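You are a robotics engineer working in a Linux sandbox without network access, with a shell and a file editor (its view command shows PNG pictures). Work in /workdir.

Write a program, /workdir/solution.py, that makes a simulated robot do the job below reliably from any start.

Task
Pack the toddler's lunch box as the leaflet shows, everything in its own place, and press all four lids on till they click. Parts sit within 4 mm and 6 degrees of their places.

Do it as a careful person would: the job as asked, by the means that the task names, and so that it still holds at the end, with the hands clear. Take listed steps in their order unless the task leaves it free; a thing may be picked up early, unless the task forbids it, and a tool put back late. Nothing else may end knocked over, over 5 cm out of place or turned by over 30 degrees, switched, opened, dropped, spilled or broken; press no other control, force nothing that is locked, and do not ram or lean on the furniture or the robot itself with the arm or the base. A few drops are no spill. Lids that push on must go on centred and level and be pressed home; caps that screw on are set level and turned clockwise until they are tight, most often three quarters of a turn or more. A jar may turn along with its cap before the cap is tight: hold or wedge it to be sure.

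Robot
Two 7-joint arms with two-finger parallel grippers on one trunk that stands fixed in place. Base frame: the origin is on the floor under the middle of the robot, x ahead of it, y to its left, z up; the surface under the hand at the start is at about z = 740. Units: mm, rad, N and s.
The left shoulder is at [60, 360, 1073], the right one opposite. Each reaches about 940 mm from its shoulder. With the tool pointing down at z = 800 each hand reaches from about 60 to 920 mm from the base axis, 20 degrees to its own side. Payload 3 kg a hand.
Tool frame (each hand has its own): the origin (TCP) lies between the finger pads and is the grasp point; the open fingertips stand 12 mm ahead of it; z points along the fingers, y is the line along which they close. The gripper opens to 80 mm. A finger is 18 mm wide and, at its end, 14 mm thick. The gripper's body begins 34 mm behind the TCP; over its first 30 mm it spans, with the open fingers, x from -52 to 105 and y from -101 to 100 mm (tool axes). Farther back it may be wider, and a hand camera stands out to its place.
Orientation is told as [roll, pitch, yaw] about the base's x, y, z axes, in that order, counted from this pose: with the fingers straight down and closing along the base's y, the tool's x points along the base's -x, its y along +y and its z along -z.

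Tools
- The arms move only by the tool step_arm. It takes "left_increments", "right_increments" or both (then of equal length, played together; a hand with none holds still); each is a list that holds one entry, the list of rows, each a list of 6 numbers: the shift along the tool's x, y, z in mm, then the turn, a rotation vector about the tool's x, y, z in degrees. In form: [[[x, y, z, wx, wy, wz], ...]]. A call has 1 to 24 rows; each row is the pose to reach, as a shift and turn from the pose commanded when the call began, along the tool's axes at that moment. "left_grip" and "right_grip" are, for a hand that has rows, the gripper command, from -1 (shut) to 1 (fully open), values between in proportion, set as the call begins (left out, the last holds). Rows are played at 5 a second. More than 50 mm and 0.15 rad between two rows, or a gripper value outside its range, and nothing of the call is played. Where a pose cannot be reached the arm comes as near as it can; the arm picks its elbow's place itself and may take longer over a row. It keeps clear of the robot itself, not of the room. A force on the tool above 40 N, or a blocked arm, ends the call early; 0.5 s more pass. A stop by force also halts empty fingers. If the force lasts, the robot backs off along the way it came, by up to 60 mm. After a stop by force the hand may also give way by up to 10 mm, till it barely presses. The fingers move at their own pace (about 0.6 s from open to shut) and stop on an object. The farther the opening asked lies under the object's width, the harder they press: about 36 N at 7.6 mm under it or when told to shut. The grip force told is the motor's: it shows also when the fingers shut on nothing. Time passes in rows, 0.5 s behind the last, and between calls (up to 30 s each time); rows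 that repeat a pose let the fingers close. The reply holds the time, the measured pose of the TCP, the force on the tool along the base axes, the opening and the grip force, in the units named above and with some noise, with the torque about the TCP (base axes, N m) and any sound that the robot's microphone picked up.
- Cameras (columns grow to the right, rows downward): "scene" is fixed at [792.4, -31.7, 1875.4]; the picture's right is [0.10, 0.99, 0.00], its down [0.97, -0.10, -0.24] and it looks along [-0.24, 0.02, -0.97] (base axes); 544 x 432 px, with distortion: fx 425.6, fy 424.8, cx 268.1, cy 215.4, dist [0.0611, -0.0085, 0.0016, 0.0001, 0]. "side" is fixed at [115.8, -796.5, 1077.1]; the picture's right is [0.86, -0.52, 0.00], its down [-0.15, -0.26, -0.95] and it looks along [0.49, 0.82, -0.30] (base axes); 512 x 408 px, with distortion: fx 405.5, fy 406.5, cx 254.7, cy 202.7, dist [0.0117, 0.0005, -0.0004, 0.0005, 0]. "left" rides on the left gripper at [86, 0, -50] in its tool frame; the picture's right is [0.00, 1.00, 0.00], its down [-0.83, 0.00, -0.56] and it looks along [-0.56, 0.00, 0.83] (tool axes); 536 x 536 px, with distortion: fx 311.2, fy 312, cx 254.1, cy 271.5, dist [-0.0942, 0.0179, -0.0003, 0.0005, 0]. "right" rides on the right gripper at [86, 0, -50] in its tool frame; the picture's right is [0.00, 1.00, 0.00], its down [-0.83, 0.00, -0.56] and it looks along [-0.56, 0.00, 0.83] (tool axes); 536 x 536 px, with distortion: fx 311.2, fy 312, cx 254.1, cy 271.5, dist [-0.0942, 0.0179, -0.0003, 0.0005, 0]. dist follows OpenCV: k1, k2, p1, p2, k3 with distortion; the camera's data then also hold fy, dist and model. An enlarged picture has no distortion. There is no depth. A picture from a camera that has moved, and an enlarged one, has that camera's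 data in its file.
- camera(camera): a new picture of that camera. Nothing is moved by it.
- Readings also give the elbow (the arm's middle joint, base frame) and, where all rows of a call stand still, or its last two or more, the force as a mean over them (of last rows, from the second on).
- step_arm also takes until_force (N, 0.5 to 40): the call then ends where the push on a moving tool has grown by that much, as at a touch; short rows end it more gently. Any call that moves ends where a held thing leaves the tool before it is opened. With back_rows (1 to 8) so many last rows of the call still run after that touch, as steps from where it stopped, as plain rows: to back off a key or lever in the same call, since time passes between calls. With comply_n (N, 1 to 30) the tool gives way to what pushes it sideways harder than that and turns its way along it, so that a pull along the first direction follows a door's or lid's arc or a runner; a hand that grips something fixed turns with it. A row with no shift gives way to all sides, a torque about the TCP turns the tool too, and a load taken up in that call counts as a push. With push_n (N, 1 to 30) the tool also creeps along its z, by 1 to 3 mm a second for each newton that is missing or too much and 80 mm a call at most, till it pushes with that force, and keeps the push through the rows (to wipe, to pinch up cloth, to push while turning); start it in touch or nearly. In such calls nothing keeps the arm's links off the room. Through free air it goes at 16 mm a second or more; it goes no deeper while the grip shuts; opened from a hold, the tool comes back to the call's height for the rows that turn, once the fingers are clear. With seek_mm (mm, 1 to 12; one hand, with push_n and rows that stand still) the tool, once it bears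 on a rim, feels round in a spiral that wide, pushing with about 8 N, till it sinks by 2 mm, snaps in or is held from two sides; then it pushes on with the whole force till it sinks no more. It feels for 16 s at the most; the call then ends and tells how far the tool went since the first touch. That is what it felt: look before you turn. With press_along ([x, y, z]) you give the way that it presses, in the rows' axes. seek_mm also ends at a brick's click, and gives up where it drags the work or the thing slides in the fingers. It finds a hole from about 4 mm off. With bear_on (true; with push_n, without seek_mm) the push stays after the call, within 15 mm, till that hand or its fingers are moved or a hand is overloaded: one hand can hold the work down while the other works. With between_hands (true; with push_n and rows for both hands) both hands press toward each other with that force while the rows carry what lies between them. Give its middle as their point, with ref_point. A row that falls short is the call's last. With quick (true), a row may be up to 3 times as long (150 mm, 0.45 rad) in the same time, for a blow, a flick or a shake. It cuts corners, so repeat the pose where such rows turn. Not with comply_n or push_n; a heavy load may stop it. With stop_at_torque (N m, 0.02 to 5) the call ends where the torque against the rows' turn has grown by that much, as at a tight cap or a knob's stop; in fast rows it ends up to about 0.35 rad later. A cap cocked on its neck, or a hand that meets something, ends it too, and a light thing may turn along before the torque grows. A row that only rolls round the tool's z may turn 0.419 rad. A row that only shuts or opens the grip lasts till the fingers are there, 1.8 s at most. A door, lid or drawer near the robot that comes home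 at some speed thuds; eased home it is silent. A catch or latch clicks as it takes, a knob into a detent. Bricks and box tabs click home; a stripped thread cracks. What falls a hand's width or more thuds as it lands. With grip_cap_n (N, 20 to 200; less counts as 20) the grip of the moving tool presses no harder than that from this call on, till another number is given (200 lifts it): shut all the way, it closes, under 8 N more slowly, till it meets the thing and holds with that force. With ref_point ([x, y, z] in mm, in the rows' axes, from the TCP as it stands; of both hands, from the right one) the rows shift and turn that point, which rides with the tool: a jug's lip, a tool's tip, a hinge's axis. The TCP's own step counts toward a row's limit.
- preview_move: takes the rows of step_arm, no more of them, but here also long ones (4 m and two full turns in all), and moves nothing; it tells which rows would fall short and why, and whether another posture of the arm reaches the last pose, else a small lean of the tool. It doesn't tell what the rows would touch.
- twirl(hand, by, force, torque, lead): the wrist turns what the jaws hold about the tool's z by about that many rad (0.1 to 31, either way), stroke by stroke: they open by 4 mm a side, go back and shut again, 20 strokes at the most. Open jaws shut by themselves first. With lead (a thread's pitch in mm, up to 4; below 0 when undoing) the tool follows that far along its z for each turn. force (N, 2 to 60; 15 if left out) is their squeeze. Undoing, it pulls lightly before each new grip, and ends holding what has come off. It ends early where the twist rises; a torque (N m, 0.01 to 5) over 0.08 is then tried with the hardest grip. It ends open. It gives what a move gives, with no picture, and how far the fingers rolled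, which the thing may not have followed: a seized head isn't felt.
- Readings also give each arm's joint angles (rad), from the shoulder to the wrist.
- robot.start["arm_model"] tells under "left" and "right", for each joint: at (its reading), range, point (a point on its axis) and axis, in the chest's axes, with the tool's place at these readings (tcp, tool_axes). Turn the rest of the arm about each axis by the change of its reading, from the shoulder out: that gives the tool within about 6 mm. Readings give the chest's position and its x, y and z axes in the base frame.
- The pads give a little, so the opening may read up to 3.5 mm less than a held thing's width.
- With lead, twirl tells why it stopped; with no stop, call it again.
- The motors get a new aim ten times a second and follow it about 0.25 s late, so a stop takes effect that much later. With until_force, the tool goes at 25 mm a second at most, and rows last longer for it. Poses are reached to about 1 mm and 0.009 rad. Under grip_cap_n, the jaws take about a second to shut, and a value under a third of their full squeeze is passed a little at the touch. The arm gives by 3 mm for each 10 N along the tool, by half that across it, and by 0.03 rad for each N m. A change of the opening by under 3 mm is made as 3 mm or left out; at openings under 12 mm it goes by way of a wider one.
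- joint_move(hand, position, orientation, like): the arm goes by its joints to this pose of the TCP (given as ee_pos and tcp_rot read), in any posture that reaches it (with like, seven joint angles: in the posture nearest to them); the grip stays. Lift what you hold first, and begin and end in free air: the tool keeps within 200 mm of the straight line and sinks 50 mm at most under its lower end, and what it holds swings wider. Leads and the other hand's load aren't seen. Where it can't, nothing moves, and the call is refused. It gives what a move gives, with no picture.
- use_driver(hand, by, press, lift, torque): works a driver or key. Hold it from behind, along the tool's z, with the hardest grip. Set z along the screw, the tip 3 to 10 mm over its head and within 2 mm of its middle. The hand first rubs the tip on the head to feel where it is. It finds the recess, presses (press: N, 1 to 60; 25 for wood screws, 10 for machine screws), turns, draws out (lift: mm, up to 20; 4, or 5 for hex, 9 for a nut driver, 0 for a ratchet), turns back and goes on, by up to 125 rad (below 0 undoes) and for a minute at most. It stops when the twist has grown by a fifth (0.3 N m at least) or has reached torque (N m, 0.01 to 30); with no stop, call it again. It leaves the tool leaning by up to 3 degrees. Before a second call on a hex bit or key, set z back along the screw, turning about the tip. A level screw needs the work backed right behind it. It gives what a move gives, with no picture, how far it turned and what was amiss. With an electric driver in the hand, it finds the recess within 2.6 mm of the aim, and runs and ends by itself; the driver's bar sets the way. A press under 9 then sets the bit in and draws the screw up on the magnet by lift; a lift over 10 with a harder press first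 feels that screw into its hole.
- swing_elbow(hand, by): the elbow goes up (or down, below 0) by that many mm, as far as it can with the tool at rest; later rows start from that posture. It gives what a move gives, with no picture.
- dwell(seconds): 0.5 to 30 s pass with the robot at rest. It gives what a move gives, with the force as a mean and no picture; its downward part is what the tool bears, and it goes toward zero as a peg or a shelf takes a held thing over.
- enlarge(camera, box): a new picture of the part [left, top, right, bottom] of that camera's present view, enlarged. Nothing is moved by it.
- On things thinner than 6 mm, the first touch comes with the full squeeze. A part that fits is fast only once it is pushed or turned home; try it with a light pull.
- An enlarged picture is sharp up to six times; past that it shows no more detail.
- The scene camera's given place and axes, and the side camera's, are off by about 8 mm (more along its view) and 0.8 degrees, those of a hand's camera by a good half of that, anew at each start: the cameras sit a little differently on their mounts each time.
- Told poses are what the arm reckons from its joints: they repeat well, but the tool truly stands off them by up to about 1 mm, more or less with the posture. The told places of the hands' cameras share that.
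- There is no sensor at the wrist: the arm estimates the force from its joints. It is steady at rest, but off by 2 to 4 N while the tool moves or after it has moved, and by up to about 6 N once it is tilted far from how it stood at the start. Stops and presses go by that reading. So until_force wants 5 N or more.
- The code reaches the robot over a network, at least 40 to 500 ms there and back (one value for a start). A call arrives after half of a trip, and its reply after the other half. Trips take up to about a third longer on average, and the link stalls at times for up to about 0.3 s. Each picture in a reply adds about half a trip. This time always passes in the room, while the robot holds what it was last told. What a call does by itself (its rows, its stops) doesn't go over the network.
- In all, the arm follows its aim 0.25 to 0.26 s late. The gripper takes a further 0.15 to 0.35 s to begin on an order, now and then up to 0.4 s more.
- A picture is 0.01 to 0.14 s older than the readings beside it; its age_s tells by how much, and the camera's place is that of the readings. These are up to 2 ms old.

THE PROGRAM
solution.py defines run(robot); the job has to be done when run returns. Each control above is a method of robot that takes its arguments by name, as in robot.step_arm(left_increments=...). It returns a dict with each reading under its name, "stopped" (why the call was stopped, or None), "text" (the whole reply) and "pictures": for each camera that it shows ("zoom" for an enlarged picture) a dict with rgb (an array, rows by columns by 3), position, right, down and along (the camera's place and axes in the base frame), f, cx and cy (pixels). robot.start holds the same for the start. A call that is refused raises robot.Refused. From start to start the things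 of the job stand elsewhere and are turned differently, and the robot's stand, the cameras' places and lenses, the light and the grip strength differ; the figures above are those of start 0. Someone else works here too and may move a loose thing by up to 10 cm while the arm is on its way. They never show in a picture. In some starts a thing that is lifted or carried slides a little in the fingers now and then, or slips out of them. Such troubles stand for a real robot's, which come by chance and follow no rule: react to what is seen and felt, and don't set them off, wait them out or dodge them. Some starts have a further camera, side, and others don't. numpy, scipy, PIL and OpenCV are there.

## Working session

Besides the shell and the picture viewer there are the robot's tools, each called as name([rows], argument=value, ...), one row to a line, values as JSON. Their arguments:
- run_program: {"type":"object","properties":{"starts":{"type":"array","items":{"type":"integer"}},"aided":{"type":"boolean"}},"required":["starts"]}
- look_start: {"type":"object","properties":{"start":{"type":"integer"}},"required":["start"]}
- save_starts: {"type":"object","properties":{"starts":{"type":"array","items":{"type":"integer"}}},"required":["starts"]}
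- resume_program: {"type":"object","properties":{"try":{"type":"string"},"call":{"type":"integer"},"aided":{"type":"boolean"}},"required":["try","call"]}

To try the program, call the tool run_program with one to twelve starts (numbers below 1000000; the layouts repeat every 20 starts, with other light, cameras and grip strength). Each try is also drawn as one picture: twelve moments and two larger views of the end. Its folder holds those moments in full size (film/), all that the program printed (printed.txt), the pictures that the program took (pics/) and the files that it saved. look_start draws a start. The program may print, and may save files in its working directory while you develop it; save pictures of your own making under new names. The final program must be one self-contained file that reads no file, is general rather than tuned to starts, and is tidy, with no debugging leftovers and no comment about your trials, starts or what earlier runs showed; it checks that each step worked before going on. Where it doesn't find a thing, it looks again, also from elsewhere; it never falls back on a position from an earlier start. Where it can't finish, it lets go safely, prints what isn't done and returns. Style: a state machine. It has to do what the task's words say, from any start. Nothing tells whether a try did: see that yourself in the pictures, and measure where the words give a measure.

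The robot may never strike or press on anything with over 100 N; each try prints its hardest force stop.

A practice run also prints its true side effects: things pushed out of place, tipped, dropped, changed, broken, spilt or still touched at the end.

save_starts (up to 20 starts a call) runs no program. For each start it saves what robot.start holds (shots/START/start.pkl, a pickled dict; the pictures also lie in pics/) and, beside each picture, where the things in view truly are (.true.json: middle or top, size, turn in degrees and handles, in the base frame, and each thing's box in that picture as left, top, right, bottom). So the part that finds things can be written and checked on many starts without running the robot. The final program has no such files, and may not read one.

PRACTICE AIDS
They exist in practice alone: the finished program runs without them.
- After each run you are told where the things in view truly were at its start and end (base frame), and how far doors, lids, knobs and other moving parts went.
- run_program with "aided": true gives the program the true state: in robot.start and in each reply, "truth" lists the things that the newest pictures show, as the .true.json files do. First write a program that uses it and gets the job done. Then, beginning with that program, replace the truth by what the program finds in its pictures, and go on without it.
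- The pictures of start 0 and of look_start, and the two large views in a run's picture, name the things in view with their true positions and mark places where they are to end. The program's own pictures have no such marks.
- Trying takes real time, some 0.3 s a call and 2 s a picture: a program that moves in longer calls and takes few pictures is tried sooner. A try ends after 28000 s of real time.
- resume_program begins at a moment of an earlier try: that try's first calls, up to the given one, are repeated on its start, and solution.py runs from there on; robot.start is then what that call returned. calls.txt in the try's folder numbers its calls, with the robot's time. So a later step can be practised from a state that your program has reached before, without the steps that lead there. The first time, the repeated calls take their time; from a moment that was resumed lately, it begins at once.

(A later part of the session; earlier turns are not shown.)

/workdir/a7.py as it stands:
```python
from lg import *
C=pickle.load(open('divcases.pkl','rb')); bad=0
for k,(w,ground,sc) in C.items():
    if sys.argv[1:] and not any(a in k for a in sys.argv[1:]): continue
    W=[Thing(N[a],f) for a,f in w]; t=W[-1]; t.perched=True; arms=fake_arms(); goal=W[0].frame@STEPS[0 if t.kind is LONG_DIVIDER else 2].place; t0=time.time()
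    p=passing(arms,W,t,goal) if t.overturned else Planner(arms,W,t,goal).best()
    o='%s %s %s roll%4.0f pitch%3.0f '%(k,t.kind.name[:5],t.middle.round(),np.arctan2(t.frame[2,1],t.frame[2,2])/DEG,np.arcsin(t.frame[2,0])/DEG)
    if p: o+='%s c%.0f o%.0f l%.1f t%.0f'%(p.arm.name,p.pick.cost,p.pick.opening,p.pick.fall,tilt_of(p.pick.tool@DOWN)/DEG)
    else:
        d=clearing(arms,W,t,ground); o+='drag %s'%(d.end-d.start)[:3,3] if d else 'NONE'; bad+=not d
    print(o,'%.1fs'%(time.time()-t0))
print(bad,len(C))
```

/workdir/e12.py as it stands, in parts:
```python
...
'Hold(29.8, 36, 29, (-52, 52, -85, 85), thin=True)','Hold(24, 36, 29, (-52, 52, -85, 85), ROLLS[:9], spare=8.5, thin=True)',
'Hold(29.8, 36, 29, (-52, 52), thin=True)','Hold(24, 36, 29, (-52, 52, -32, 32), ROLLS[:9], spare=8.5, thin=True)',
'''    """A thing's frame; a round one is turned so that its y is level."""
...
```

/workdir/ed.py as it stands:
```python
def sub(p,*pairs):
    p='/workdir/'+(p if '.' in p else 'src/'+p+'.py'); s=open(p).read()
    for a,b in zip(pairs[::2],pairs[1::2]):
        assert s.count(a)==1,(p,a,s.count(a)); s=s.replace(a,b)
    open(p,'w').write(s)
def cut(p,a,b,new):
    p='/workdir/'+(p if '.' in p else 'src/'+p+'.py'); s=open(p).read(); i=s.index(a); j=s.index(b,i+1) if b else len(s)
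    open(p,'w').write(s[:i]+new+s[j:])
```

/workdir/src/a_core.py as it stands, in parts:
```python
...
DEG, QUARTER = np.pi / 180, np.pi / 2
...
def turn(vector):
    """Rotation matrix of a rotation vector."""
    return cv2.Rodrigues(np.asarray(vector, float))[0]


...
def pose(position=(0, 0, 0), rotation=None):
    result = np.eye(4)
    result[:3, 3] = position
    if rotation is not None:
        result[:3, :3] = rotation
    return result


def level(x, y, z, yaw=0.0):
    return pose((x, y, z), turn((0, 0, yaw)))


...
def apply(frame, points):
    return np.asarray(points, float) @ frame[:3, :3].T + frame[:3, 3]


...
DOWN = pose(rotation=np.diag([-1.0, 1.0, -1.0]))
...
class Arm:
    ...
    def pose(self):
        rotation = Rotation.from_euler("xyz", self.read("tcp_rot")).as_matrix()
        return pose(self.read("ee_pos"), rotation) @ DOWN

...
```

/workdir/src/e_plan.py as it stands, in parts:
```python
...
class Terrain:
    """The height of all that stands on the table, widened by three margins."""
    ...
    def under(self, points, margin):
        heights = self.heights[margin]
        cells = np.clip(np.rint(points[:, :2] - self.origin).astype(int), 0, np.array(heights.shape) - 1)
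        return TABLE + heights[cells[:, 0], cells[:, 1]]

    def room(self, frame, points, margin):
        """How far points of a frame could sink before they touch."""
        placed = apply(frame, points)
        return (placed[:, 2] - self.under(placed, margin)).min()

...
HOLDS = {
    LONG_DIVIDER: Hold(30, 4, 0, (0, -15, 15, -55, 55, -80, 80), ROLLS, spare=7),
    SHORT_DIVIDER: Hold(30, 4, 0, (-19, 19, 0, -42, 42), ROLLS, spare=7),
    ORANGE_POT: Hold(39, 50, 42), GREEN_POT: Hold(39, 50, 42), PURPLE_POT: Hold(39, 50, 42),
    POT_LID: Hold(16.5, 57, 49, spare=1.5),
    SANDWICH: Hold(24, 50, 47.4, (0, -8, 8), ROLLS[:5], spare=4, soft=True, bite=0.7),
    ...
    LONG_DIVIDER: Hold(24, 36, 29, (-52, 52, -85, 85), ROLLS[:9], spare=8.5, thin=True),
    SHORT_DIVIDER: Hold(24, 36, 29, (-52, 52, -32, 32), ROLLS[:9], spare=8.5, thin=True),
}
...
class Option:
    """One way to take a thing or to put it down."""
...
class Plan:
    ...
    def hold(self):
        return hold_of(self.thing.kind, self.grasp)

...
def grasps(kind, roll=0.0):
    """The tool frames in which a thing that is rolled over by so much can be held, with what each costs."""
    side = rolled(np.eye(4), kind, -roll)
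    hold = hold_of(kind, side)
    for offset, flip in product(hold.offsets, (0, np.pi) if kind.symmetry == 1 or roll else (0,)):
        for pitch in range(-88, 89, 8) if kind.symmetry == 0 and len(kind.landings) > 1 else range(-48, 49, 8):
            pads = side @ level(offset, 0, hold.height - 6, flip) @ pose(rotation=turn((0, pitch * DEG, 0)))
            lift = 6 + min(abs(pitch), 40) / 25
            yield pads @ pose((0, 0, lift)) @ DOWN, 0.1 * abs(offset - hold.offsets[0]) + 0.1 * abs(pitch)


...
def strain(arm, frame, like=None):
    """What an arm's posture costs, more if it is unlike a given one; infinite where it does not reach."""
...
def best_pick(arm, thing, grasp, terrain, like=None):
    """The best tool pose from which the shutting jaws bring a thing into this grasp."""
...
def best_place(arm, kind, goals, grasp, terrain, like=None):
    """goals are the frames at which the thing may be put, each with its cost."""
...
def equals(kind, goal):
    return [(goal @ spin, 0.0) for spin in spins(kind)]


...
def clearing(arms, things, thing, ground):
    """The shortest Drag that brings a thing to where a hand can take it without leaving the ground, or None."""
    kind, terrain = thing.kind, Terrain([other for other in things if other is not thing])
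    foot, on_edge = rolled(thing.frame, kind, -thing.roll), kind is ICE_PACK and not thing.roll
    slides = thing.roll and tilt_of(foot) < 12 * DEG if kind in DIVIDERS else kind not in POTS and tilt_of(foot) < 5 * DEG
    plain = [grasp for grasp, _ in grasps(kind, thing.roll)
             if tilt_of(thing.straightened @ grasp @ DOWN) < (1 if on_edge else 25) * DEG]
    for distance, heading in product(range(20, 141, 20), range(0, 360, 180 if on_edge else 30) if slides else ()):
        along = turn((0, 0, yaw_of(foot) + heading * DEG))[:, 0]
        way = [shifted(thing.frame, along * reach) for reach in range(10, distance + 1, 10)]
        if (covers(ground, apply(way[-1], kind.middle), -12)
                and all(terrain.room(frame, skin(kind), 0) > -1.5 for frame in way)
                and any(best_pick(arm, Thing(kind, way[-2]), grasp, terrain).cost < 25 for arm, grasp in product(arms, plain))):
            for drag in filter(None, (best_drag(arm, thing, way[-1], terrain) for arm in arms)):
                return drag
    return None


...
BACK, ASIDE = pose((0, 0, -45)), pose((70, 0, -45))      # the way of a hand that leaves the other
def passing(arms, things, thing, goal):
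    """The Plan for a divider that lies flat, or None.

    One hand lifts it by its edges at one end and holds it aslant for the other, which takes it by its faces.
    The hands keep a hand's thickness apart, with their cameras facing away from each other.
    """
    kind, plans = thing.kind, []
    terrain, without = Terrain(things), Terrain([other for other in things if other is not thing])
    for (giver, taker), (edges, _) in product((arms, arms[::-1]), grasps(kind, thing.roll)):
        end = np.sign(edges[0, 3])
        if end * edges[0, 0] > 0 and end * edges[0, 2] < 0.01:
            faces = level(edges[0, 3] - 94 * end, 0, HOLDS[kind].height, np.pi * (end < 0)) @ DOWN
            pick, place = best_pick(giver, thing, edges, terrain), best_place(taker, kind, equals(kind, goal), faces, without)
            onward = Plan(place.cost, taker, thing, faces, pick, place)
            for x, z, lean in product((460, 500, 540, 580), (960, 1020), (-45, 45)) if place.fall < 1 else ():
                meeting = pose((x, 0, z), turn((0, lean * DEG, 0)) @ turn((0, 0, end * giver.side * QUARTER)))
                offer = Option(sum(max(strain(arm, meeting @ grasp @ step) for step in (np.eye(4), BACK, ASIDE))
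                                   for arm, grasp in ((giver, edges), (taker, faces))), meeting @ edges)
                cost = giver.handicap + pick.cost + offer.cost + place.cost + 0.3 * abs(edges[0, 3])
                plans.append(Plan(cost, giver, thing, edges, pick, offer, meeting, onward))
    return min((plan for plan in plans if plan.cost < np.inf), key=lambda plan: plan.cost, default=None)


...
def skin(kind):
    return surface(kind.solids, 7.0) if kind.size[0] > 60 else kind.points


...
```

View /workdir/a.png

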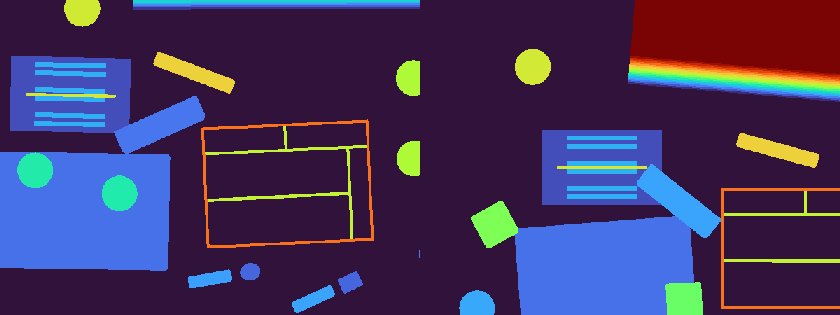

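```bash
cd /workdir; cat > e13.py <<'EOF'
from ed import *
sub('e_plan','(-52, 52, -32, 32)','(-52, 52)',
'''            yield pads @ pose((0, 0, lift)) @ DOWN, 0.1 * abs(offset - hold.offsets[0]) + 0.1 * abs(pitch)
''','''            grasp = pads @ pose((0, 0, lift)) @ DOWN
            if not hold.thin or offset * grasp[0, 0] > 0 and offset * grasp[0, 2] < 1:      # with room for the other hand
                yield grasp, 0.1 * abs(offset - hold.offsets[0]) + 0.1 * abs(pitch)
''',
'''    kind, terrain = thing.kind, Terrain([other for other in things if other is not thing])
    foot,''','''    def blocked(frame):
        placed = apply(frame, skin(kind))
        return np.sum(placed[:, 2] < terrain.under(placed, 0) - 1.5)

    kind, terrain = thing.kind, Terrain([other for other in things if other is not thing])
    foot,''',
'all(terrain.room(frame, skin(kind), 0) > -1.5 for frame in way)','max(map(blocked, way)) <= 2 * blocked(thing.frame)')
cut('e_plan','''        end = np.sign(edges[0, 3])
''','''    return min((plan for plan in plans if plan.cost < np.inf)''','''        end = np.sign(edges[0, 3])
        faces = level(edges[0, 3] - 94 * end, 0, HOLDS[kind].height, np.pi * (end < 0)) @ DOWN
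        pick, place = best_pick(giver, thing, edges, terrain), best_place(taker, kind, equals(kind, goal), faces, without)
        for x, z, lean in product((460, 500, 540, 580), (960, 1020), (-45, 45)) if place.fall < 1 else ():
            meeting = pose((x, 0, z), turn((0, lean * DEG, 0)) @ turn((0, 0, end * giver.side * QUARTER)))
            offer = Option(sum(max(strain(arm, meeting @ grasp @ step) for step in (np.eye(4), BACK, ASIDE))
                               for arm, grasp in ((giver, edges), (taker, faces))), meeting @ edges)
            cost = giver.handicap + pick.cost + offer.cost + place.cost + 0.3 * abs(edges[0, 3])
            plans.append(Plan(cost, giver, thing, edges, pick, offer, meeting, Plan(cost, taker, thing, faces, pick, place)))
''')
EOF
python e13.py; python a7.py | grep -E "roll +[89]|^[0-9]+ [0-9]+$"
```

```text
050_162_96 short [740.  31. 742.] roll  90 pitch -0 NONE 1.4s
050_164_94 short [715. 178. 749.] roll  93 pitch  6 left c37 o50 l6.6 t19 0.4s
050_167_94 short [768. 196. 742.] roll  90 pitch -0 drag [18.6 -7.2  0. ] 0.6s
052_169_50 long  [813. 171. 743.] roll  87 pitch -0 drag [14.1 15.3  0.7] 0.9s
052_171_94 short [714.  77. 748.] roll  85 pitch -4 left c13 o55 l4.3 t7 0.4s
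053_174_50 long  [868. 234. 758.] roll  89 pitch -0 left c28 o55 l0.9 t8 0.7s
053_178_183 short [771. 171. 746.] roll  91 pitch  3 NONE 0.6s
053_179_94 short [662.  31. 751.] roll  93 pitch -2 drag [-38.8   5.8  -0.9] 0.7s
053_181_50 long  [715. -12. 775.] roll  91 pitch-17 left c1 o55 l0.0 t2 0.8s
053_181_105 short [787. 124. 751.] roll  84 pitch  7 left c12 o55 l3.9 t6 0.4s
2 25
```

```bash
cd /workdir; ls; cat build.sh; wc -l src/*; cat hk_div.txt
```

```text
a.png
a1.py
a2.py
a3.py
a4.py
a5.py
a6.py
a7.py
a8.py
b.png
bak
board.png
build.sh
c.png
case_162.pkl
case_167.pkl
col.py
collect.py
cover.png
cut.pkl
cut2.pkl
data.py
dbg.py
dbg.txt
devlib.py
divcases.pkl
e1.py
e10.py
e11.py
e12.py
e13.py
e2.py
e3.py
e4.py
e5.py
e6.py
e7.py
e8.py
e9.py
ed.py
ev.py
geo.py
gs.py
hk1.txt
hk2.txt
hk3.txt
hk_div.txt
hook.txt
hook_dent.txt
inhand.pkl
lay.pkl
lay20.pkl
leaf.png
leaf.py
leafref.png
lg.py
m.py
mc1.pkl
mc2.pkl
meas.py
meas2.py
p1.py
p2.py
p3.py
p4.py
p5.py
p6.py
pc.py
pics
rep.py
runs
sh.py
shots
shp.py
shp2.py
solution.py
src
st.py
start0
t1.py
t10.py
t2.py
t3.py
t4.py
t5.py
t6.py
t7.py
t8.py
t9.py
tr.py
u1.py
u2.py
u3.py
u4.py
u5.py
u6.py
u7.py
u8.py
u9.py
v1.py
v2.py
v3.py
v4.py
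v5.py
v6.py
v7.py
v8.py
v9.py
vt.py
w1.py
w10.py
w11.py
w12.py
w2.py
w3.py
w4.py
w5.py
w6.py
w7.py
w8.py
w9.py
world20.pkl
world21.pkl
world22.pkl
world23.pkl
world24.pkl
world25.pkl
world26.pkl
world27.pkl
world28.pkl
world29.pkl
world31.pkl
world34.pkl
world38.pkl
x1.py
x2.py
x2_0.txt
x2_1.txt
x3.py
x4.py
x5.py
x6.py
x6a.txt
x6b.txt
x7.py
y1.py
y2.py
y3.py
y4.py
y5.py
y6.py
y6a.txt
y6b.txt
y7.py
z1.py
z2.py
z3.py
z4.pkl
z4.py
z5.py
z6.py
z7.py
#!/bin/bash
# build.sh [final | resume RUNDIR CALL]
cd /workdir
cat src/*.py > solution.py
if [ "$1" != final ]; then
  if [ "$1" = resume ]; then python -c "
import pickle;z=pickle.load(open('runs/$2/log.pkl','rb'))['snaps'];print('RESUME=(%r,%d)'%(pickle.dumps(z[$3]).hex(),$3))" >> solution.py; fi
  cat dbg.py >> solution.py
fi
python -c "import runpy;runpy.run_path('solution.py')" && wc -l solution.py
   251 src/a_core.py
   159 src/b_shapes.py
   369 src/c_vision.py
   157 src/d_search.py
   484 src/e_plan.py
   240 src/f_bench.py
   468 src/g_packer.py
  2128 total
ONLY=3
PRE='''
import random
rnd=random.Random(int(P.robot.start['left_ee_pos'][0]*10))
fracs={k:rnd.uniform(0.03,0.55) for k in (3,2,1)}
_carry=Packer.carry; done=[]
def carry(s):
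    if len(s.todo) not in done:
        done.append(len(s.todo)); a=s.arm; frac=fracs[len(s.todo)]
        b.rise(a,s.load)
        corners=route(a, shifted(s.plan.place.tool,UP*12), a.opening, s.load, Terrain(b.things,RIM))
        fr=a.line(a.pose,corners[0],20)+a.line(corners[0],corners[-2],20); k=int(frac*len(fr))
        a.move(fr[k]); a.move(fr[min(k+5,len(fr)-1)],opening=14,step=30); a.grip(0)
        raise Fault('emulated drop %.2f at %s'%(frac,a.pose[:3,3]))
    return _carry(s)
Packer.carry=carry
'''
```

```bash
cd /workdir; cat src/g_packer.py
```

```text
# ----------------------------------------------------------------------------- the job

@dataclass
class Step:
    kind: Kind
    place: np.ndarray       # in the box's frame


NEAR, FAR, CELLS = -51.5, 15.5, (-54.5, 14.5, 83.5)
STEPS = [
    Step(LONG_DIVIDER, level(-18, 14.5, FLOOR, QUARTER)),
    Step(SHORT_DIVIDER, level(-18, -20, FLOOR)), Step(SHORT_DIVIDER, level(-18, 49, FLOOR)),
    *(Step(pot, level(FAR, cell, FLOOR)) for pot, cell in zip(POTS, CELLS)),
    *(Step(POT_LID, level(FAR, cell, 36.5)) for cell in CELLS),
    Step(MUFFIN, level(NEAR, CELLS[1], FLOOR)),
    Step(RICE_CAKE, level(NEAR, CELLS[0], FLOOR)), Step(SANDWICH, level(NEAR, CELLS[2], FLOOR)),
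    Step(RICE_CAKE, level(NEAR, CELLS[0], FLOOR + 16)), Step(SANDWICH, level(NEAR, CELLS[2], FLOOR + 22)),
    Step(FORK, level(66.5, -58.75, FLOOR, -QUARTER)), Step(SPOON, level(66.5, 58.75, FLOOR, -QUARTER)),
    Step(ICE_PACK, level(-18, -103, FLOOR)),
    Step(COVER, level(0, 0, 47, QUARTER)),
]


class Packer:
    """The state machine. Each state is a method that returns the next state, or raises a Fault."""

    MOST_FAULTS, MOST_STATES, MOST_DRAGS = 10, 150, 4      # in one step

    def __init__(self, robot):
        self.robot, self.bench = robot, Bench(robot)
        self.todo, self.flaws = list(STEPS), []
        self.plan = None
        self.taken = self.in_hand = None    # the held part's frame in the tool frame, at first and at present
        self.last_seen = None               # the middle of a part that has to be looked for
        self.ill_seated = False             # whether that part has to be lifted and set anew
        self.box_drawn = False
        self.faults = self.states = self.drags = 0

    def run(self):
        state = self.find_box
        while state:
            self.states += 1
            if self.faults > self.MOST_FAULTS or self.states > self.MOST_STATES:
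                state = self.finish
            try:
                state = state()
            except Exception as fault:      # a Fault, a refused call, or a fit that broke down
                print(f"{self.kind.name}: {fault}")
                self.faults += 1
                state = self.recover

    @property
    def kind(self):
        return self.todo[0].kind

    @property
    def candidates(self):
        """The loose parts that would do for the present step."""
        return [thing for thing in self.bench.loose if thing.kind is self.kind]

    @property
    def arm(self):
        return self.plan.arm

    @property
    def load(self):
        return apply(self.in_hand, skin(self.kind))

    @property
    def place(self):
        """Where the present step's part belongs."""
        return self.bench.box.frame @ self.todo[0].place

    @property
    def pot(self):
        """The pot that is nearest to the present step's place."""
        return min((thing for thing in self.bench.packed if thing.kind in POTS), key=lambda pot: gap(pot.frame, self.place))

    @property
    def goal(self):
        """Where the part is set down: in its place, but a pot's lid where the pot really stands."""
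        if self.kind is POT_LID:
            return level(*self.pot.frame[:2, 3], self.place[2, 3])
        return self.place

    # ---- getting to know the table

    def find_box(self):
        bench, views = self.bench, []
        for x, y, arm in product((520, 380, 680), (120, 380), bench.arms):
            views += bench.tour(arm, [tool((x, y * arm.side, 1080), 0)])
            found = search(BOX, views)
            if found and found[0].trust > 0.3:
                bench.box = found[0]
                return self.survey
        raise Fault("the box is not to be seen")

    def survey(self):
        """Calibrates each hand's camera on the box, and finds all the things."""
        bench, views = self.bench, []
        for arm in bench.arms:
            over_box = [tool((*bench.box.middle[:2], z), yaw * arm.side * DEG) @ pose((25, 0, 0))
                        for yaw, z in ((60, 1000), (-20, 960), (-105, 1000))]
            own = bench.tour(arm, bench.stations(arm) + over_box)
            bench.calibrate(arm, own, own[-3:])
            views += own
        bench.loose = discover(bench.missing(), views, bench.things)
        bench.ground = cv2.convexHull(np.vstack([thing.footprint for thing in bench.things]))
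        if any(bench.missing().values()):
            bench.sweep(40)
        return self.find

    def find(self):
        if not self.todo:
            return self.finish
        self.plan = None
        if not self.candidates:
            self.bench.sweep((0, -50, 50)[self.faults % 3])
        return self.choose

    def choose(self):
        bench = self.bench
        plans = [Planner(bench.arms, bench.things, thing, self.goal).best() if not thing.overturned
                 else passing(bench.arms, bench.things, thing, self.goal) if self.kind in DIVIDERS
                 else righting(bench.arms, bench.things, thing) for thing in self.candidates]
        self.plan = min(filter(None, plans), key=lambda plan: plan.cost, default=None)
        return self.approach if self.plan and self.plan.pick.cost < 25 else self.make_room

    def make_room(self):
        """Draws the box aside, once in the job at most, if it is what makes a part hard to take."""
        bench = self.bench
        for thing in () if self.box_drawn else self.candidates:
            way = giving_way(bench.arms, bench.things, thing)
            if way:
                self.plan, self.box_drawn = None, bench.drag(way, 0)
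                if self.box_drawn:
                    bench.move_box(way.goal)
                bench.keep_track(bench.look_down(way.arm, bench.box))
                return self.choose
        return self.approach if self.plan else self.draw_clear

    def draw_clear(self):
        """Drags a part from where it is too far or too hemmed in to be taken, a little more firmly each time."""
        bench = self.bench
        self.drags += 1
        for thing in self.candidates:
            way = self.drags <= self.MOST_DRAGS and clearing(bench.arms, bench.things, thing, bench.ground)
            if way and bench.relocate(thing, [bench.look_down(way.arm, thing)]):
                way = clearing(bench.arms, bench.things, thing, bench.ground)
                if way and bench.drag(way, self.drags):
                    thing.frame = way.goal
                    bench.relocate(thing, [bench.look_down(way.arm, thing)])
                    return self.choose
            bench.loose.remove(thing)
        self.drags = 0
        raise Fault("there is none that a hand can take")

    # ---- taking a part

    def approach(self):
        bench, plan, arm = self.bench, self.plan, self.arm
        height = max(80, 0.7 * self.kind.size[0])
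        try:
            bench.travel(arm, arm.within_reach(shifted(plan.pick.tool, UP * height)), plan.pick.opening)
        except Fault:
            arm.handicap += 30
            raise
        views = [bench.look(arm)]
        if not bench.relocate(plan.thing, views):
            if plan.thing.overturned:
                return self.take_again("it no longer lies as it did")
            views += bench.tour(arm, [shifted(plan.pick.tool, UP * 200)])
            if not bench.relocate(plan.thing, views):
                return self.take_again("it is no longer where it was")
        bench.review(plan.thing, views[0])
        return self.close_in if plan.adapt_pick(Terrain(bench.things)) else self.choose

    def close_in(self):
        """A last look, with the fingertips just above the part."""
        bench, plan, arm, thing = self.bench, self.plan, self.arm, self.plan.thing
        terrain = Terrain(bench.things)
        height = max(clear_height(plan.pick.tool, opening, None, terrain) for opening in (0, plan.pick.opening))
        hover = raised_to(plan.pick.tool, height)
        if arm.move(arm.within_reach(raised_to(hover, max(arm.pose[2, 3], height))), hover, step=25,
                    opening=plan.pick.opening):
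            arm.handicap += 30
            raise Fault("the hand does not get to it")
        prior = close_to(thing.frame, thing.kind.middle, (0.7, 0.7, 0.3, 0.003, 0.003, 0.02))
        found = fit(thing.kind, thing.frame, [bench.look(arm)], prior, (4, 2.5, 1.5), bench.screens(thing))
        if found.score < 0.3:
            raise Fault("it is not under the hand")
        thing.frame = found.frame
        return self.grasp if plan.adapt_pick(Terrain(bench.things)) else self.choose

    def grasp(self):
        plan, arm, hold = self.plan, self.arm, self.plan.hold
        arm.move(raised_to(plan.pick.tool, arm.pose[2, 3]), opening=plan.pick.opening)
        arm.move(plan.pick.tool, step=5, until_force=7)
        if np.linalg.norm(arm.pose[:3, 3] - plan.pick.tool[:3, 3]) > 3:
            raise Fault("the fingers met something on their way down")
        if hold.thin:
            arm.move(shifted(plan.pick.tool, -UP * 4.5), step=1, until_force=5)
        offset = apply(inverse(arm.pose), plan.pick.tool[:3, 3] - UP * plan.pick.fall) * (1, 0, 1)
        if hold.soft:
            arm.grip(hold.width + 1)
        arm.grip(hold.squeeze, settle=hold.soft)
        if not (hold.soft or arm.holds()) or arm.opening > 1.1 * hold.width + 1.5:
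            raise Fault("the jaws did not get hold of it")
        self.taken = self.in_hand = pose(offset) @ inverse(plan.grasp)
        self.drags = 0
        self.bench.loose.remove(plan.thing)
        return self.carry

    # ---- bringing it to its place

    def holding(self):
        """Whether the part is in the jaws: as they feel, or, for soft food that hardly presses back, as it looks."""
        bench, arm, soft = self.bench, self.arm, self.plan.hold.soft
        return arm.holds(soft) or soft and bench.load_in_hand(
            arm, self.kind, arm.pose @ self.taken, bench.look(arm)).score > (0.7 if self.kind is RICE_CAKE else 0.55)

    def carry(self):
        bench, arm = self.bench, self.arm
        bench.rise(arm, self.load)
        if not self.holding():
            raise Fault("it did not come up with the hand")
        if self.kind is POT_LID and self.faults and self.plan.spot is None:     # its pot may have been shifted
            bench.go(arm, shifted(self.plan.place.tool, UP * 120), load=self.load)
            bench.measure(self.pot, [bench.look(arm)])
        bench.go(arm, shifted(self.plan.place.tool, UP * 12), load=self.load)
        if not self.holding():
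            raise Fault("it slipped out of the fingers")
        return self.aim

    def aim(self):
        """Measures the part in the hand and the box beneath it."""
        bench, plan, arm = self.bench, self.plan, self.arm
        view = bench.look(arm)
        held = bench.load_in_hand(arm, self.kind, arm.pose @ self.taken, view)
        if held.score < 0.25 and plan.spot is None:
            raise Fault("it is not to be seen in the hand")
        self.in_hand = inverse(arm.pose) @ held.frame if held.score > 0.25 else self.taken
        if plan.onward:
            return self.hand_over
        if (self.kind in (RICE_CAKE, SANDWICH) and plan.spot is None and self.faults < 2
                and angle_between(self.in_hand, self.taken) > 8 * DEG):     # askew, it would shift the piece beneath
            self.faults += 1
            plan.set_aside(inverse(self.in_hand), bench.things, bench.arms)
            return self.carry
        if plan.spot is not None:
            goals = [(shifted(plan.place.tool, -UP * plan.place.fall) @ inverse(plan.grasp), 0.0)]
        else:
            if self.kind is not COVER and not bench.follow_box(view, [held]):
                bench.go(arm, arm.within_reach(raised_to(arm.pose, 1000)), load=self.load)
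                bench.seek_box(bench.look(arm))
            goals = equals(self.kind, self.goal)
        place = best_place(arm, self.kind, goals, inverse(self.in_hand), Terrain(bench.things), plan.place.tool)
        if place.cost == np.inf and plan.spot is None:
            raise Fault("its place is out of reach")
        if place.cost == np.inf:
            return self.lower
        plan.grasp, plan.place = inverse(self.in_hand), place
        if gap(place.tool, arm.pose) > 12 or angle_between(place.tool, arm.pose) > 12 * DEG or arm.pose[2, 3] > 990:
            return self.carry
        return self.lower

    def hand_over(self):
        """The other hand takes the part by its faces, and the first one draws back."""
        bench, giver, onward = self.bench, self.arm, self.plan.onward
        taker, grip = onward.arm, giver.pose @ self.in_hand @ onward.grasp
        bench.go(taker, grip @ ASIDE, 56)
        if not taker.move(grip @ BACK, grip, step=8, until_force=8):
            taker.grip(0)
        taken = taker.holds()
        leaving = giver if taken else taker
        if taken:
            self.plan, self.taken, self.in_hand = onward, inverse(onward.grasp), inverse(onward.grasp)
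        leaving.grip(56)
        leaving.move(leaving.pose @ BACK, leaving.pose @ ASIDE, step=12)
        bench.park(leaving)
        if not taken:
            raise Fault("the other hand did not get hold of it")
        return self.carry

    def lower(self):
        arm, place, hold = self.arm, self.plan.place, self.plan.hold
        arm.clicked = False
        for _ in range(2):
            arm.move(raised_to(place.tool, arm.pose[2, 3]))
        beyond = -1.0 * (place.fall < 1) if hold.soft else 3.0 * (place.fall < 0.5)
        if self.holding() and not arm.move(shifted(place.tool, UP * 5), step=5, until_force=8):
            arm.move(shifted(place.tool, -UP * beyond), step=2, until_force=8)
        if not self.holding():
            raise Fault("it slipped out of the fingers")
        slack = 3.5 if self.kind not in DIVIDERS else 22 if self.plan.spot is None else 8
        if arm.pose[2, 3] > place.tool[2, 3] + slack and (self.plan.spot is None or self.faults < 4):
            raise Fault("it does not go down into its place")
        return self.press_cover if self.kind is COVER and self.plan.spot is None else self.release

    def release(self):
        bench, plan, arm, thing = self.bench, self.plan, self.arm, self.plan.thing
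        left = Thing(self.kind, shifted(arm.pose, -UP * plan.place.fall) @ self.in_hand)
        righted = self.kind in CUTLERY and thing.overturned and not left.overturned
        arm.grip(plan.place.opening + 14 * left.overturned)
        self.in_hand, thing.perched = None, plan.spot is None
        thing.frame = self.goal if plan.spot is None else left.straightened
        (bench.packed if plan.spot is None else bench.loose).append(thing)
        arm.move(shifted(arm.pose, UP * 45), step=12)
        if righted and self.faults < 4:
            bench.side_up(arm, thing)
            self.faults += thing.overturned
        return self.placed() if plan.spot is None else self.find

    def placed(self):
        """The state that follows once the part has come to its place."""
        return self.press_lid if self.kind is POT_LID else self.press_divider if self.kind in DIVIDERS else self.check

    # ---- pressing home and checking

    def touch_top(self, aside=0.0):
        """Sets the shut fingertips on the middle of the part; returns how much too high its top stands."""
        arm = self.arm
        top = tool(apply(self.goal, (0, aside, self.kind.size[2] + FINGERTIP)), yaw_of(arm.pose @ DOWN))
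        self.bench.go(arm, shifted(top, UP * 12), 0)
        arm.move(shifted(top, UP * 12), step=8, until_force=8)
        arm.move(shifted(top, -UP * 6), step=2, until_force=6)
        return arm.pose[2, 3] - top[2, 3]

    def press_divider(self):
        excess = self.touch_top(aside=6)
        self.bench.rise(self.arm)
        return self.check if excess < 2.5 else self.take_again("it stands too high")

    def press_lid(self):
        arm = self.arm
        if self.touch_top() < 6:
            arm.call([STILL] * 10, push_n=28)
            if not arm.clicked:
                arm.call([STILL] * 14, push_n=30)
        self.bench.rise(arm)
        return self.check if arm.clicked else self.take_again("it did not click")

    def press_cover(self):
        arm = self.arm
        for _ in range(2):
            arm.call([STILL] * 14, push_n=30)
            if arm.clicked:
                arm.move(shifted(arm.pose, UP * 9), step=3)
                return self.release
        raise Fault("it did not click")

    def take_again(self, reason):
        """The state that follows when the part does not sit as it should."""
        print(f"{self.kind.name}: {reason}")
        self.faults += 1
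        (self.bench.packed if self.plan.thing in self.bench.packed else self.bench.loose).remove(self.plan.thing)
        self.last_seen, self.ill_seated = self.plan.thing.middle, self.kind in (POT_LID, *DIVIDERS)
        return self.seek_dropped

    def check(self):
        """Measures from above whether the part sits in its place."""
        bench, arm, thing = self.bench, self.arm, self.plan.thing
        view = bench.look_down(arm, thing)
        if self.kind is not COVER:
            bench.keep_track(view)
        if bench.measure(thing, [view]) < 0.75 and bench.measure(
                thing, [view, bench.look_down(arm, thing, QUARTER)]) < CREDIBLE:
            return self.take_again("it is not to be seen in its place")
        place = nearest_equal(self.kind, self.place, thing.frame)
        shift, angle = gap(place, thing.frame), angle_between(place, thing.frame)
        aside = abs(apply(inverse(place), thing.frame[:3, 3])[1])
        if self.kind in DIVIDERS and (aside > 3.5 or shift > 6 or angle > 4 * DEG):
            return self.take_again("it is not in its slots")
        if self.kind not in (COVER, *DIVIDERS) and (shift > 2.2 + 0.2 * self.drags or angle > 4.2 * DEG):
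            if self.drags < self.MOST_DRAGS:
                return self.nudge
            if shift > 4 or angle > 6 * DEG:
                self.flaws.append(f"{self.kind.name} ({shift:.0f} mm, {angle / DEG:.0f} degrees off)")
        return self.next_step

    def nudge(self):
        """Drags the part to its place, a little more firmly each time."""
        bench, thing = self.bench, self.plan.thing
        place = nearest_equal(self.kind, self.place, thing.frame)
        terrain = Terrain([other for other in bench.things if other is not thing])
        self.drags += 1
        for arm in sorted(bench.arms, key=lambda arm: arm is not self.arm):
            way = best_drag(arm, thing, place, terrain)
            if way:
                if bench.drag(way, self.drags - 1):
                    break
                return self.take_again("it has not gone down into its place")
        return self.check

    def next_step(self):
        self.todo.pop(0)
        self.faults = self.states = self.drags = 0
        for arm in self.bench.arms:
            arm.handicap = 0.0
        return self.find

    # ---- when something went wrong, and at the end

    def recover(self):
        bench = self.bench
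        if not bench.loose and not bench.packed and not self.plan:
            return self.survey if bench.box and self.faults % 2 else self.find_box
        if not self.plan:
            return self.find
        arm = self.arm
        if self.in_hand is None:
            arm.grip(max(self.plan.pick.opening, arm.opening))
            bench.rise(arm)
            return self.placed() if self.plan.thing in bench.packed else self.find
        if not self.holding():
            self.last_seen, self.ill_seated = apply(arm.pose @ self.in_hand, self.kind.middle), False
            self.in_hand = None
            bench.rise(arm)
            return self.seek_dropped
        if self.faults % 3 == 0 or self.kind in (COVER, *DIVIDERS) and gap(arm.pose, self.place) < 70:
            self.plan.set_aside(inverse(self.in_hand), bench.things, bench.arms)
        return self.carry

    def seek_dropped(self):
        """Looks for a part that has left the fingers, first where it did so, then where it was taken."""
        bench, plan, arm = self.bench, self.plan, self.arm
        found = Thing(self.kind, self.goal, perched=True)
        if not (self.kind in CUTLERY and gap(pose(self.last_seen), self.goal) < 25
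                and bench.measure(found, [bench.look_down(arm, found)]) > CREDIBLE):
            found = bench.seek_dropped(arm, self.kind, self.last_seen)
        if not found and gap(pose(self.last_seen), plan.thing.frame) > 80:
            found = bench.seek_dropped(arm, self.kind, plan.thing.middle)
        if not found:
            return self.find
        if self.kind in CUTLERY and not covers(bench.box.footprint, found.middle):
            bench.side_up(arm, found)
        place = nearest_equal(self.kind, self.goal, found.frame)
        if (self.ill_seated or self.kind is COVER or np.linalg.norm(place[:3, 3] - found.frame[:3, 3]) > 12
                or angle_between(place, found.frame) > 25 * DEG):
            bench.loose.append(found)
            return self.find
        plan.thing, found.frame = found, level(*found.frame[:2, 3], place[2, 3], yaw_of(found.frame))
        bench.packed.append(found)
        return self.placed()

    def finish(self):
        """Puts down what is still held, clears the hands, and says how the job stands."""
        bench = self.bench
        if self.in_hand is not None:
            with suppress(Fault, self.robot.Refused):
                self.plan.set_aside(inverse(self.in_hand), bench.things, bench.arms)
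                self.carry()
            with suppress(self.robot.Refused):
                arm = self.arm
                arm.move(raised_to(arm.pose, TABLE + FINGERTIP), step=5, until_force=6)
                arm.grip(self.plan.hold.release)
                bench.rise(arm)
        for arm in bench.arms:
            with suppress(Fault, self.robot.Refused):
                bench.park(arm)
        left = self.flaws + [step.kind.name for step in self.todo]
        print("Not done: " + ", ".join(left) if left else "The lunch box is packed and shut.")


def run(robot):
    Packer(robot).run()
```

```bash
cd /workdir; ./build.sh; cat hk_div.txt >> solution.py; cat dbg.py; cat rep.py ev.py
```

```text
2236 solution.py


# ---- development hooks (not part of the final program)
import time as _t, pickle as _pk, traceback as _tb
np.set_printoptions(precision=1, suppress=True, linewidth=200)
_S = dict(n=0, views=[], fits=[], truth=[], depth=0, P=None)
_NM = {'long divider':'long divider','short divider':'short divider','purple pot':'purple snack pot','green pot':'green snack pot','orange pot':'orange snack pot',
 'sandwich':'sandwich square','rice cake':'rice cake','muffin':'mini muffin','ice pack':'ice pack','spoon':'chunky spoon','fork':'chunky fork','pot lid':'snack pot lid','lunch box':'lunch box'}
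import builtins as _b
_F = open('dbg.txt', 'w', buffering=1)
def print(*a): _b.print(*a, file=_F)
class _R:
    def __init__(s, r): s._r = r; s.start = r.start; s.Refused = r.Refused
    def __getattr__(s, k):
        f = getattr(s._r, k)
        def g(**a):
            _S['n'] += 1
            try: r = f(**a)
            except Exception as e: print('   !!', k, e); raise
            if 'truth' in r and k in ('camera', 'enlarge'): _S['truth'] = r['truth']
            if k == 'enlarge': _S.setdefault('zooms', {})[_S['n']] = r['pictures']['zoom']
            if k == 'joint_move': print('     #%d unwind' % _S['n'])
            if k == 'step_arm':
                h = 'left' if 'left_increments' in a else 'right'
                ex = [l[:150] for l in r['text'].split('\n') if not l.startswith(('left_', 'right_', 'chest', 'clock', 'stop', 'truth')) and 'joints allow' not in l and l.strip()]
                if r['stopped'] or ex or 'push_n' in a:
                    print('     #%d %s %s F%s w%.1f/%.1f %s %s' % (_S['n'], h[0], np.array(r[h+'_ee_pos']), np.array(r[h+'_ft_force']), r[h+'_grip_width'], r[h+'_grip_force'], (r['stopped'] or '')[11:75], ex or ''))
            return r
        return g
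def _err(kind, frame):
    c = [t for t in _S['truth'] if t['name'] == _NM.get(kind.name)]
    if not c: return ''
    m = apply(frame, kind.middle); t = min(c, key=lambda t: np.linalg.norm(m - t['centre']))
    y = wrap(yaw_of(frame) - t['yaw']*DEG, np.pi/(2 if kind in (SANDWICH, BOX) else 1))/DEG if kind.symmetry else 0
    if kind is POT_LID and np.linalg.norm(m - t['centre']) > 30: return ''
    return 'err%s y%.1f t%.0f/%d' % (m - t['centre'], y, tilt_of(frame)/DEG, t['tilt'])
_look = Bench.look; View.n = -1
def _lk(s, arm):
    v = _look(s, arm); v.n = _S['n']
    _S['views'].append(dict(n=v.n, arm=arm.name, tool=v.tool, opening=arm.opening, mount=arm.mount, balance=arm.balance, truth=_S['truth'], state=_S.get('state'), kind=_S['P'].kind.name if _S['P'].todo else None,
        in_hand=_S['P'].in_hand, things=[(t.kind.name, t.frame.copy(), t in s.packed) for t in s.things]))
    return v
Bench.look = _lk
import sys as _sys
def _wrapfit(name):
    f0 = globals()[name]
    def f(kind, frame, views, *a, **k):
        who = _sys._getframe(1).f_code.co_name
        r = f0(kind, frame, views, *a, **k)
        if who == '<genexpr>' or who == '<listcomp>': who = _sys._getframe(2).f_code.co_name
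        if who not in ('settle', 'search', 'review', 'tumbled') or who == 'review' and r.score < .25 and r.seen > 50:
            _S['fits'].append((who, kind.name, frame, r.frame, r.score, [v.n for v in views]))
            print('    %s %s v%s s%.2f n%d d%s a%.1f %s' % (who, kind.name, views[-1].n, r.score, r.seen, r.middle - apply(frame, kind.middle), angle_between(r.frame, frame)/DEG, _err(kind, r.frame)))
        return r
    globals()[name] = f
_wrapfit('fit'); _wrapfit('settle')
_sn = snugness
def snugness(t, v, s):
    r = _sn(t, v, s); print('  SIDE %s roll %.0f %.2f+%.2f=%.2f %s' % (t.kind.name, t.roll/DEG, t.score, r, t.score + r, _err(t.kind, t.frame)[-8:])); return r
def _wrapstate(name):
    f0 = getattr(Packer, name)
    def f(s):
        _S['state'] = name
        if name in ('find', 'recover'): print('%s %s #%d t%.0f cpu%.0f' % (name.upper(), s.kind.name if s.todo else '', _S['n'], s.bench.readings.get('clock', 0), _t.process_time()), 'j3 %.1f %.1f' % tuple(a.wound for a in s.bench.arms))
        if name in ('find',): _dump(s)
        try: r = f0(s)
        except (Fault, s.robot.Refused): raise
        except Exception: print(_tb.format_exc()); raise SystemExit
        p = s.plan
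        if name == 'survey': print(' mounts', [a.mount*[1,1,1,57,57,57] for a in s.bench.arms], 'missing', {k.name: n for k, n in s.bench.missing().items() if n})
        if name == 'draw_clear': print('  DRAWN CLEAR')
        if name == 'make_room' and r.__name__ == 'choose': print('  DRAWN BOX', s.box_drawn)
        if name in ('choose', 'make_room') and r.__name__ == 'approach': print('  plan %s c%.0f at%s pick t%.0f c%.0f o%.0f l%.1f g(%.0f,p%.0f) place z%.0f fall%.0f %s' % (p.arm.name, p.cost, p.thing.middle, tilt_of(p.pick.tool@DOWN)/DEG, p.pick.cost, p.pick.opening, p.pick.fall, p.grasp[0,3], tilt_of(p.grasp@DOWN)/DEG, p.place.tool[2,3], p.place.fall, '' if p.spot is None else 'VIA %s' % p.spot[:3,3]))
        if name == 'seek_dropped': print('  SEEK', [(t.middle, 's%.2f'%t.score, t.perched, _err(t.kind, t.frame)) for t in s.bench.things if t.kind is s.kind], r.__name__)
        if name == 'hand_over': print('  HANDED', p.arm.name, p.arm.pose[:3,3], 'w%.1f/%.1f' % (p.arm.opening, p.arm.read('grip_force')))
        if name == 'nudge': print('  NUDGE', r.__name__)
        if name == 'grasp': print('    grasp #%d w%.1f/%.1f' % (_S['n'], p.arm.opening, p.arm.read('grip_force')))
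        if name == 'lower': print('    lower #%d d%s w%.1f/%.1f' % (_S['n'], p.arm.pose[:3,3]-p.place.tool[:3,3], p.arm.opening, p.arm.read('grip_force')))
        if name == 'check':
            l = inverse(s.bench.box.frame) @ p.thing.frame; st = s.todo[0]
            o = '    CHECK off%s' % (l[:3,3]-st.place[:3,3])
            B = [t for t in _S['truth'] if t['name'] == 'lunch box']; c = [t for t in _S['truth'] if t['name'] == _NM.get(p.thing.kind.name)]
            if B and c:
                y = yaw_of(s.bench.box.frame); g = level(*B[0]['centre'][:2], TABLE, y + wrap(B[0]['yaw']*DEG - y, np.pi/2)) @ st.place
                o += ' TRUE-' + _err(p.thing.kind, g)
            print(o)
        return r
    f.__name__ = name
    setattr(Packer, name, f)
for _n in [n for n, v in vars(Packer).items() if callable(v) and n[0] != '_' and n != 'run' and v.__code__.co_argcount == 1 and n not in ('placed', 'touch_top', 'holding')]: _wrapstate(_n)
def _dump(s):
    b = s.bench
    _S.setdefault('snaps', {})[_S['n']] = dict(todo=len(s.todo), box=b.box.frame.copy(), loose=[(t.kind.name, t.frame.copy()) for t in b.loose], packed=[(t.kind.name, t.frame.copy()) for t in b.packed], arms=[(a.mount, a.balance) for a in b.arms])
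def run(robot):
    P = _S['P'] = Packer(_R(robot))
    try:
        if 'RESUME' in globals():
            N = {k.name: k for k in KINDS}; d, n = RESUME; z = _pk.loads(bytes.fromhex(d)); b = P.bench; _S['n'] = n
            P.todo = P.todo[-z['todo']:]; b.box = Thing(BOX, z['box']); b.loose = [Thing(N[k], f) for k, f in z['loose']]; b.packed = [Thing(N[k], f) for k, f in z['packed']]
            for a, (m, bl) in zip(b.arms, z['arms']): a.mount, a.balance = m, bl
            P.find_box = P.find; b.ground = cv2.convexHull(np.vstack([t.footprint for t in b.things]))
            if 'HOOK' in globals(): exec(HOOK, dict(globals(), P=P, b=b))
        if 'ONLY' in globals(): P.todo = P.todo[:ONLY]
        if 'PRE' in globals(): exec(PRE, dict(globals(), P=P, b=P.bench))
        P.run()
    except BaseException: print(_tb.format_exc()[-300:])
    print('END #%d t%.0f cpu%.0f' % (_S['n'], P.bench.readings.get('clock', 0), _t.process_time()))
    _pk.dump(dict(left=len(P.todo), views=_S['views'], fits=_S['fits'], snaps=_S.get('snaps'), zooms=_S.get('zooms')), open('log.pkl', 'wb'))
"""short report of a batch: rep.py RUN [starts]"""
import sys,glob,re,numpy as np
for d in sorted(glob.glob('/workdir/runs/%s_start*'%sys.argv[1]),key=lambda d:int(d.split('start')[1])):
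    if sys.argv[2:] and d.split('start')[1] not in sys.argv[2:]: continue
    L=open(d+'/dbg.txt').read().split('\n'); print('==',d.split('/')[-1],[l for l in L if l.startswith('END')]); kind=''; n=0; out=[]
    for l in L:
        if l.startswith('FIND'): kind=l[5:].split(' #')[0]; continue
        if 'mounts' in l:
            if '{}' not in l: out.append('  '+l[l.index('missing'):])
        elif 'CHECK' in l:
            off=np.array(re.search(r'off\[(.*?)\]',l)[1].split(),float); m=re.search(r'TRUE-err\[(.*?)\] y(\S+) t\d+/(\d+)',l)
            if np.linalg.norm(off)>2.8 or m and (np.linalg.norm(np.array(m[1].split(),float))>2.8 or abs(float(m[2]))>3.5 or int(m[3])>3): out.append('  %s:%s'%(kind,l[9:]))
        elif 'SEEK' in l or 'NUDGE' in l or 'DRAWN' in l: out.append(l[:200])
        elif 'VIA' in l: out.append('  %s: via%s'%(kind,l.split('VIA')[1]))
        elif l and not l.startswith((' ','END','RECOVER','The lunch')) or '!!' in l or 'File' in l: out.append('  '+(kind+': ' if l.startswith('no ') else '')+l[:130])
        elif l.startswith('     #') and re.search('thud|limit|reach|left the tool.*xx',l): out.append('  %s:%s'%(kind,l[4:170]))
    seen=[]
    for o in out:
        if o not in seen[-2:] and len(seen)<16: print(o[:170]); seen.append(o)
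"""ev.py: reads pasted end lines (compact) from stdin, prints the worst offsets in the box frame"""
import sys,re,numpy as np
N,F,C=-51.5,15.5,(-54.5,14.5,83.5)
P={'long':[(-18,14.5,762,90,180)],'short':[(-18,-20,762,0,180),(-18,49,762,0,180)],'orange':[(F,C[0],763,0,0)],'green':[(F,C[1],763,0,0)],'purple':[(F,C[2],763,0,0)],
'sand':[(N,C[2],755,0,90),(N,C[2],777,0,90)],'rice':[(N,C[0],752,0,0),(N,C[0],768,0,0)],'muffin':[(N,C[1],764,0,0)],'ice':[(-18,-103,767,0,180)],
'spoon':[(66.5,58.75,752,-90,360)],'fork':[(66.5,-58.75,752,-90,360)],'lid':[(F,c,781.5,0,0) for c in C]}
for line in sys.stdin:
    if not line.strip(): continue
    name,rest=line.split(':',1); it=[x.split() for x in rest.split(';')]
    b=np.array(it[0][1:],float); a=np.radians(b[3]+90); R=np.array([[np.cos(a),np.sin(a)],[-np.sin(a),np.cos(a)]]); out=[]
    for t in it[1:]:
        v=np.array(t[1:],float); p=np.r_[R@(v[:2]-b[:2]),v[2]]
        q=min(P[t[0]],key=lambda q:np.linalg.norm(p-q[:3])); d=np.linalg.norm(p-q[:3]); y=0
        if q[4]: y=abs((v[3]-b[3]-90-q[3]+q[4]/2)%q[4]-q[4]/2)
        out.append((d,y,t[0]))
    print(name,len(out),'parts; worst',['%s %.1f'%(o[2],o[0]) for o in sorted(out)[::-1][:3]],'angle %.0f'%max(o[1] for o in out))
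```

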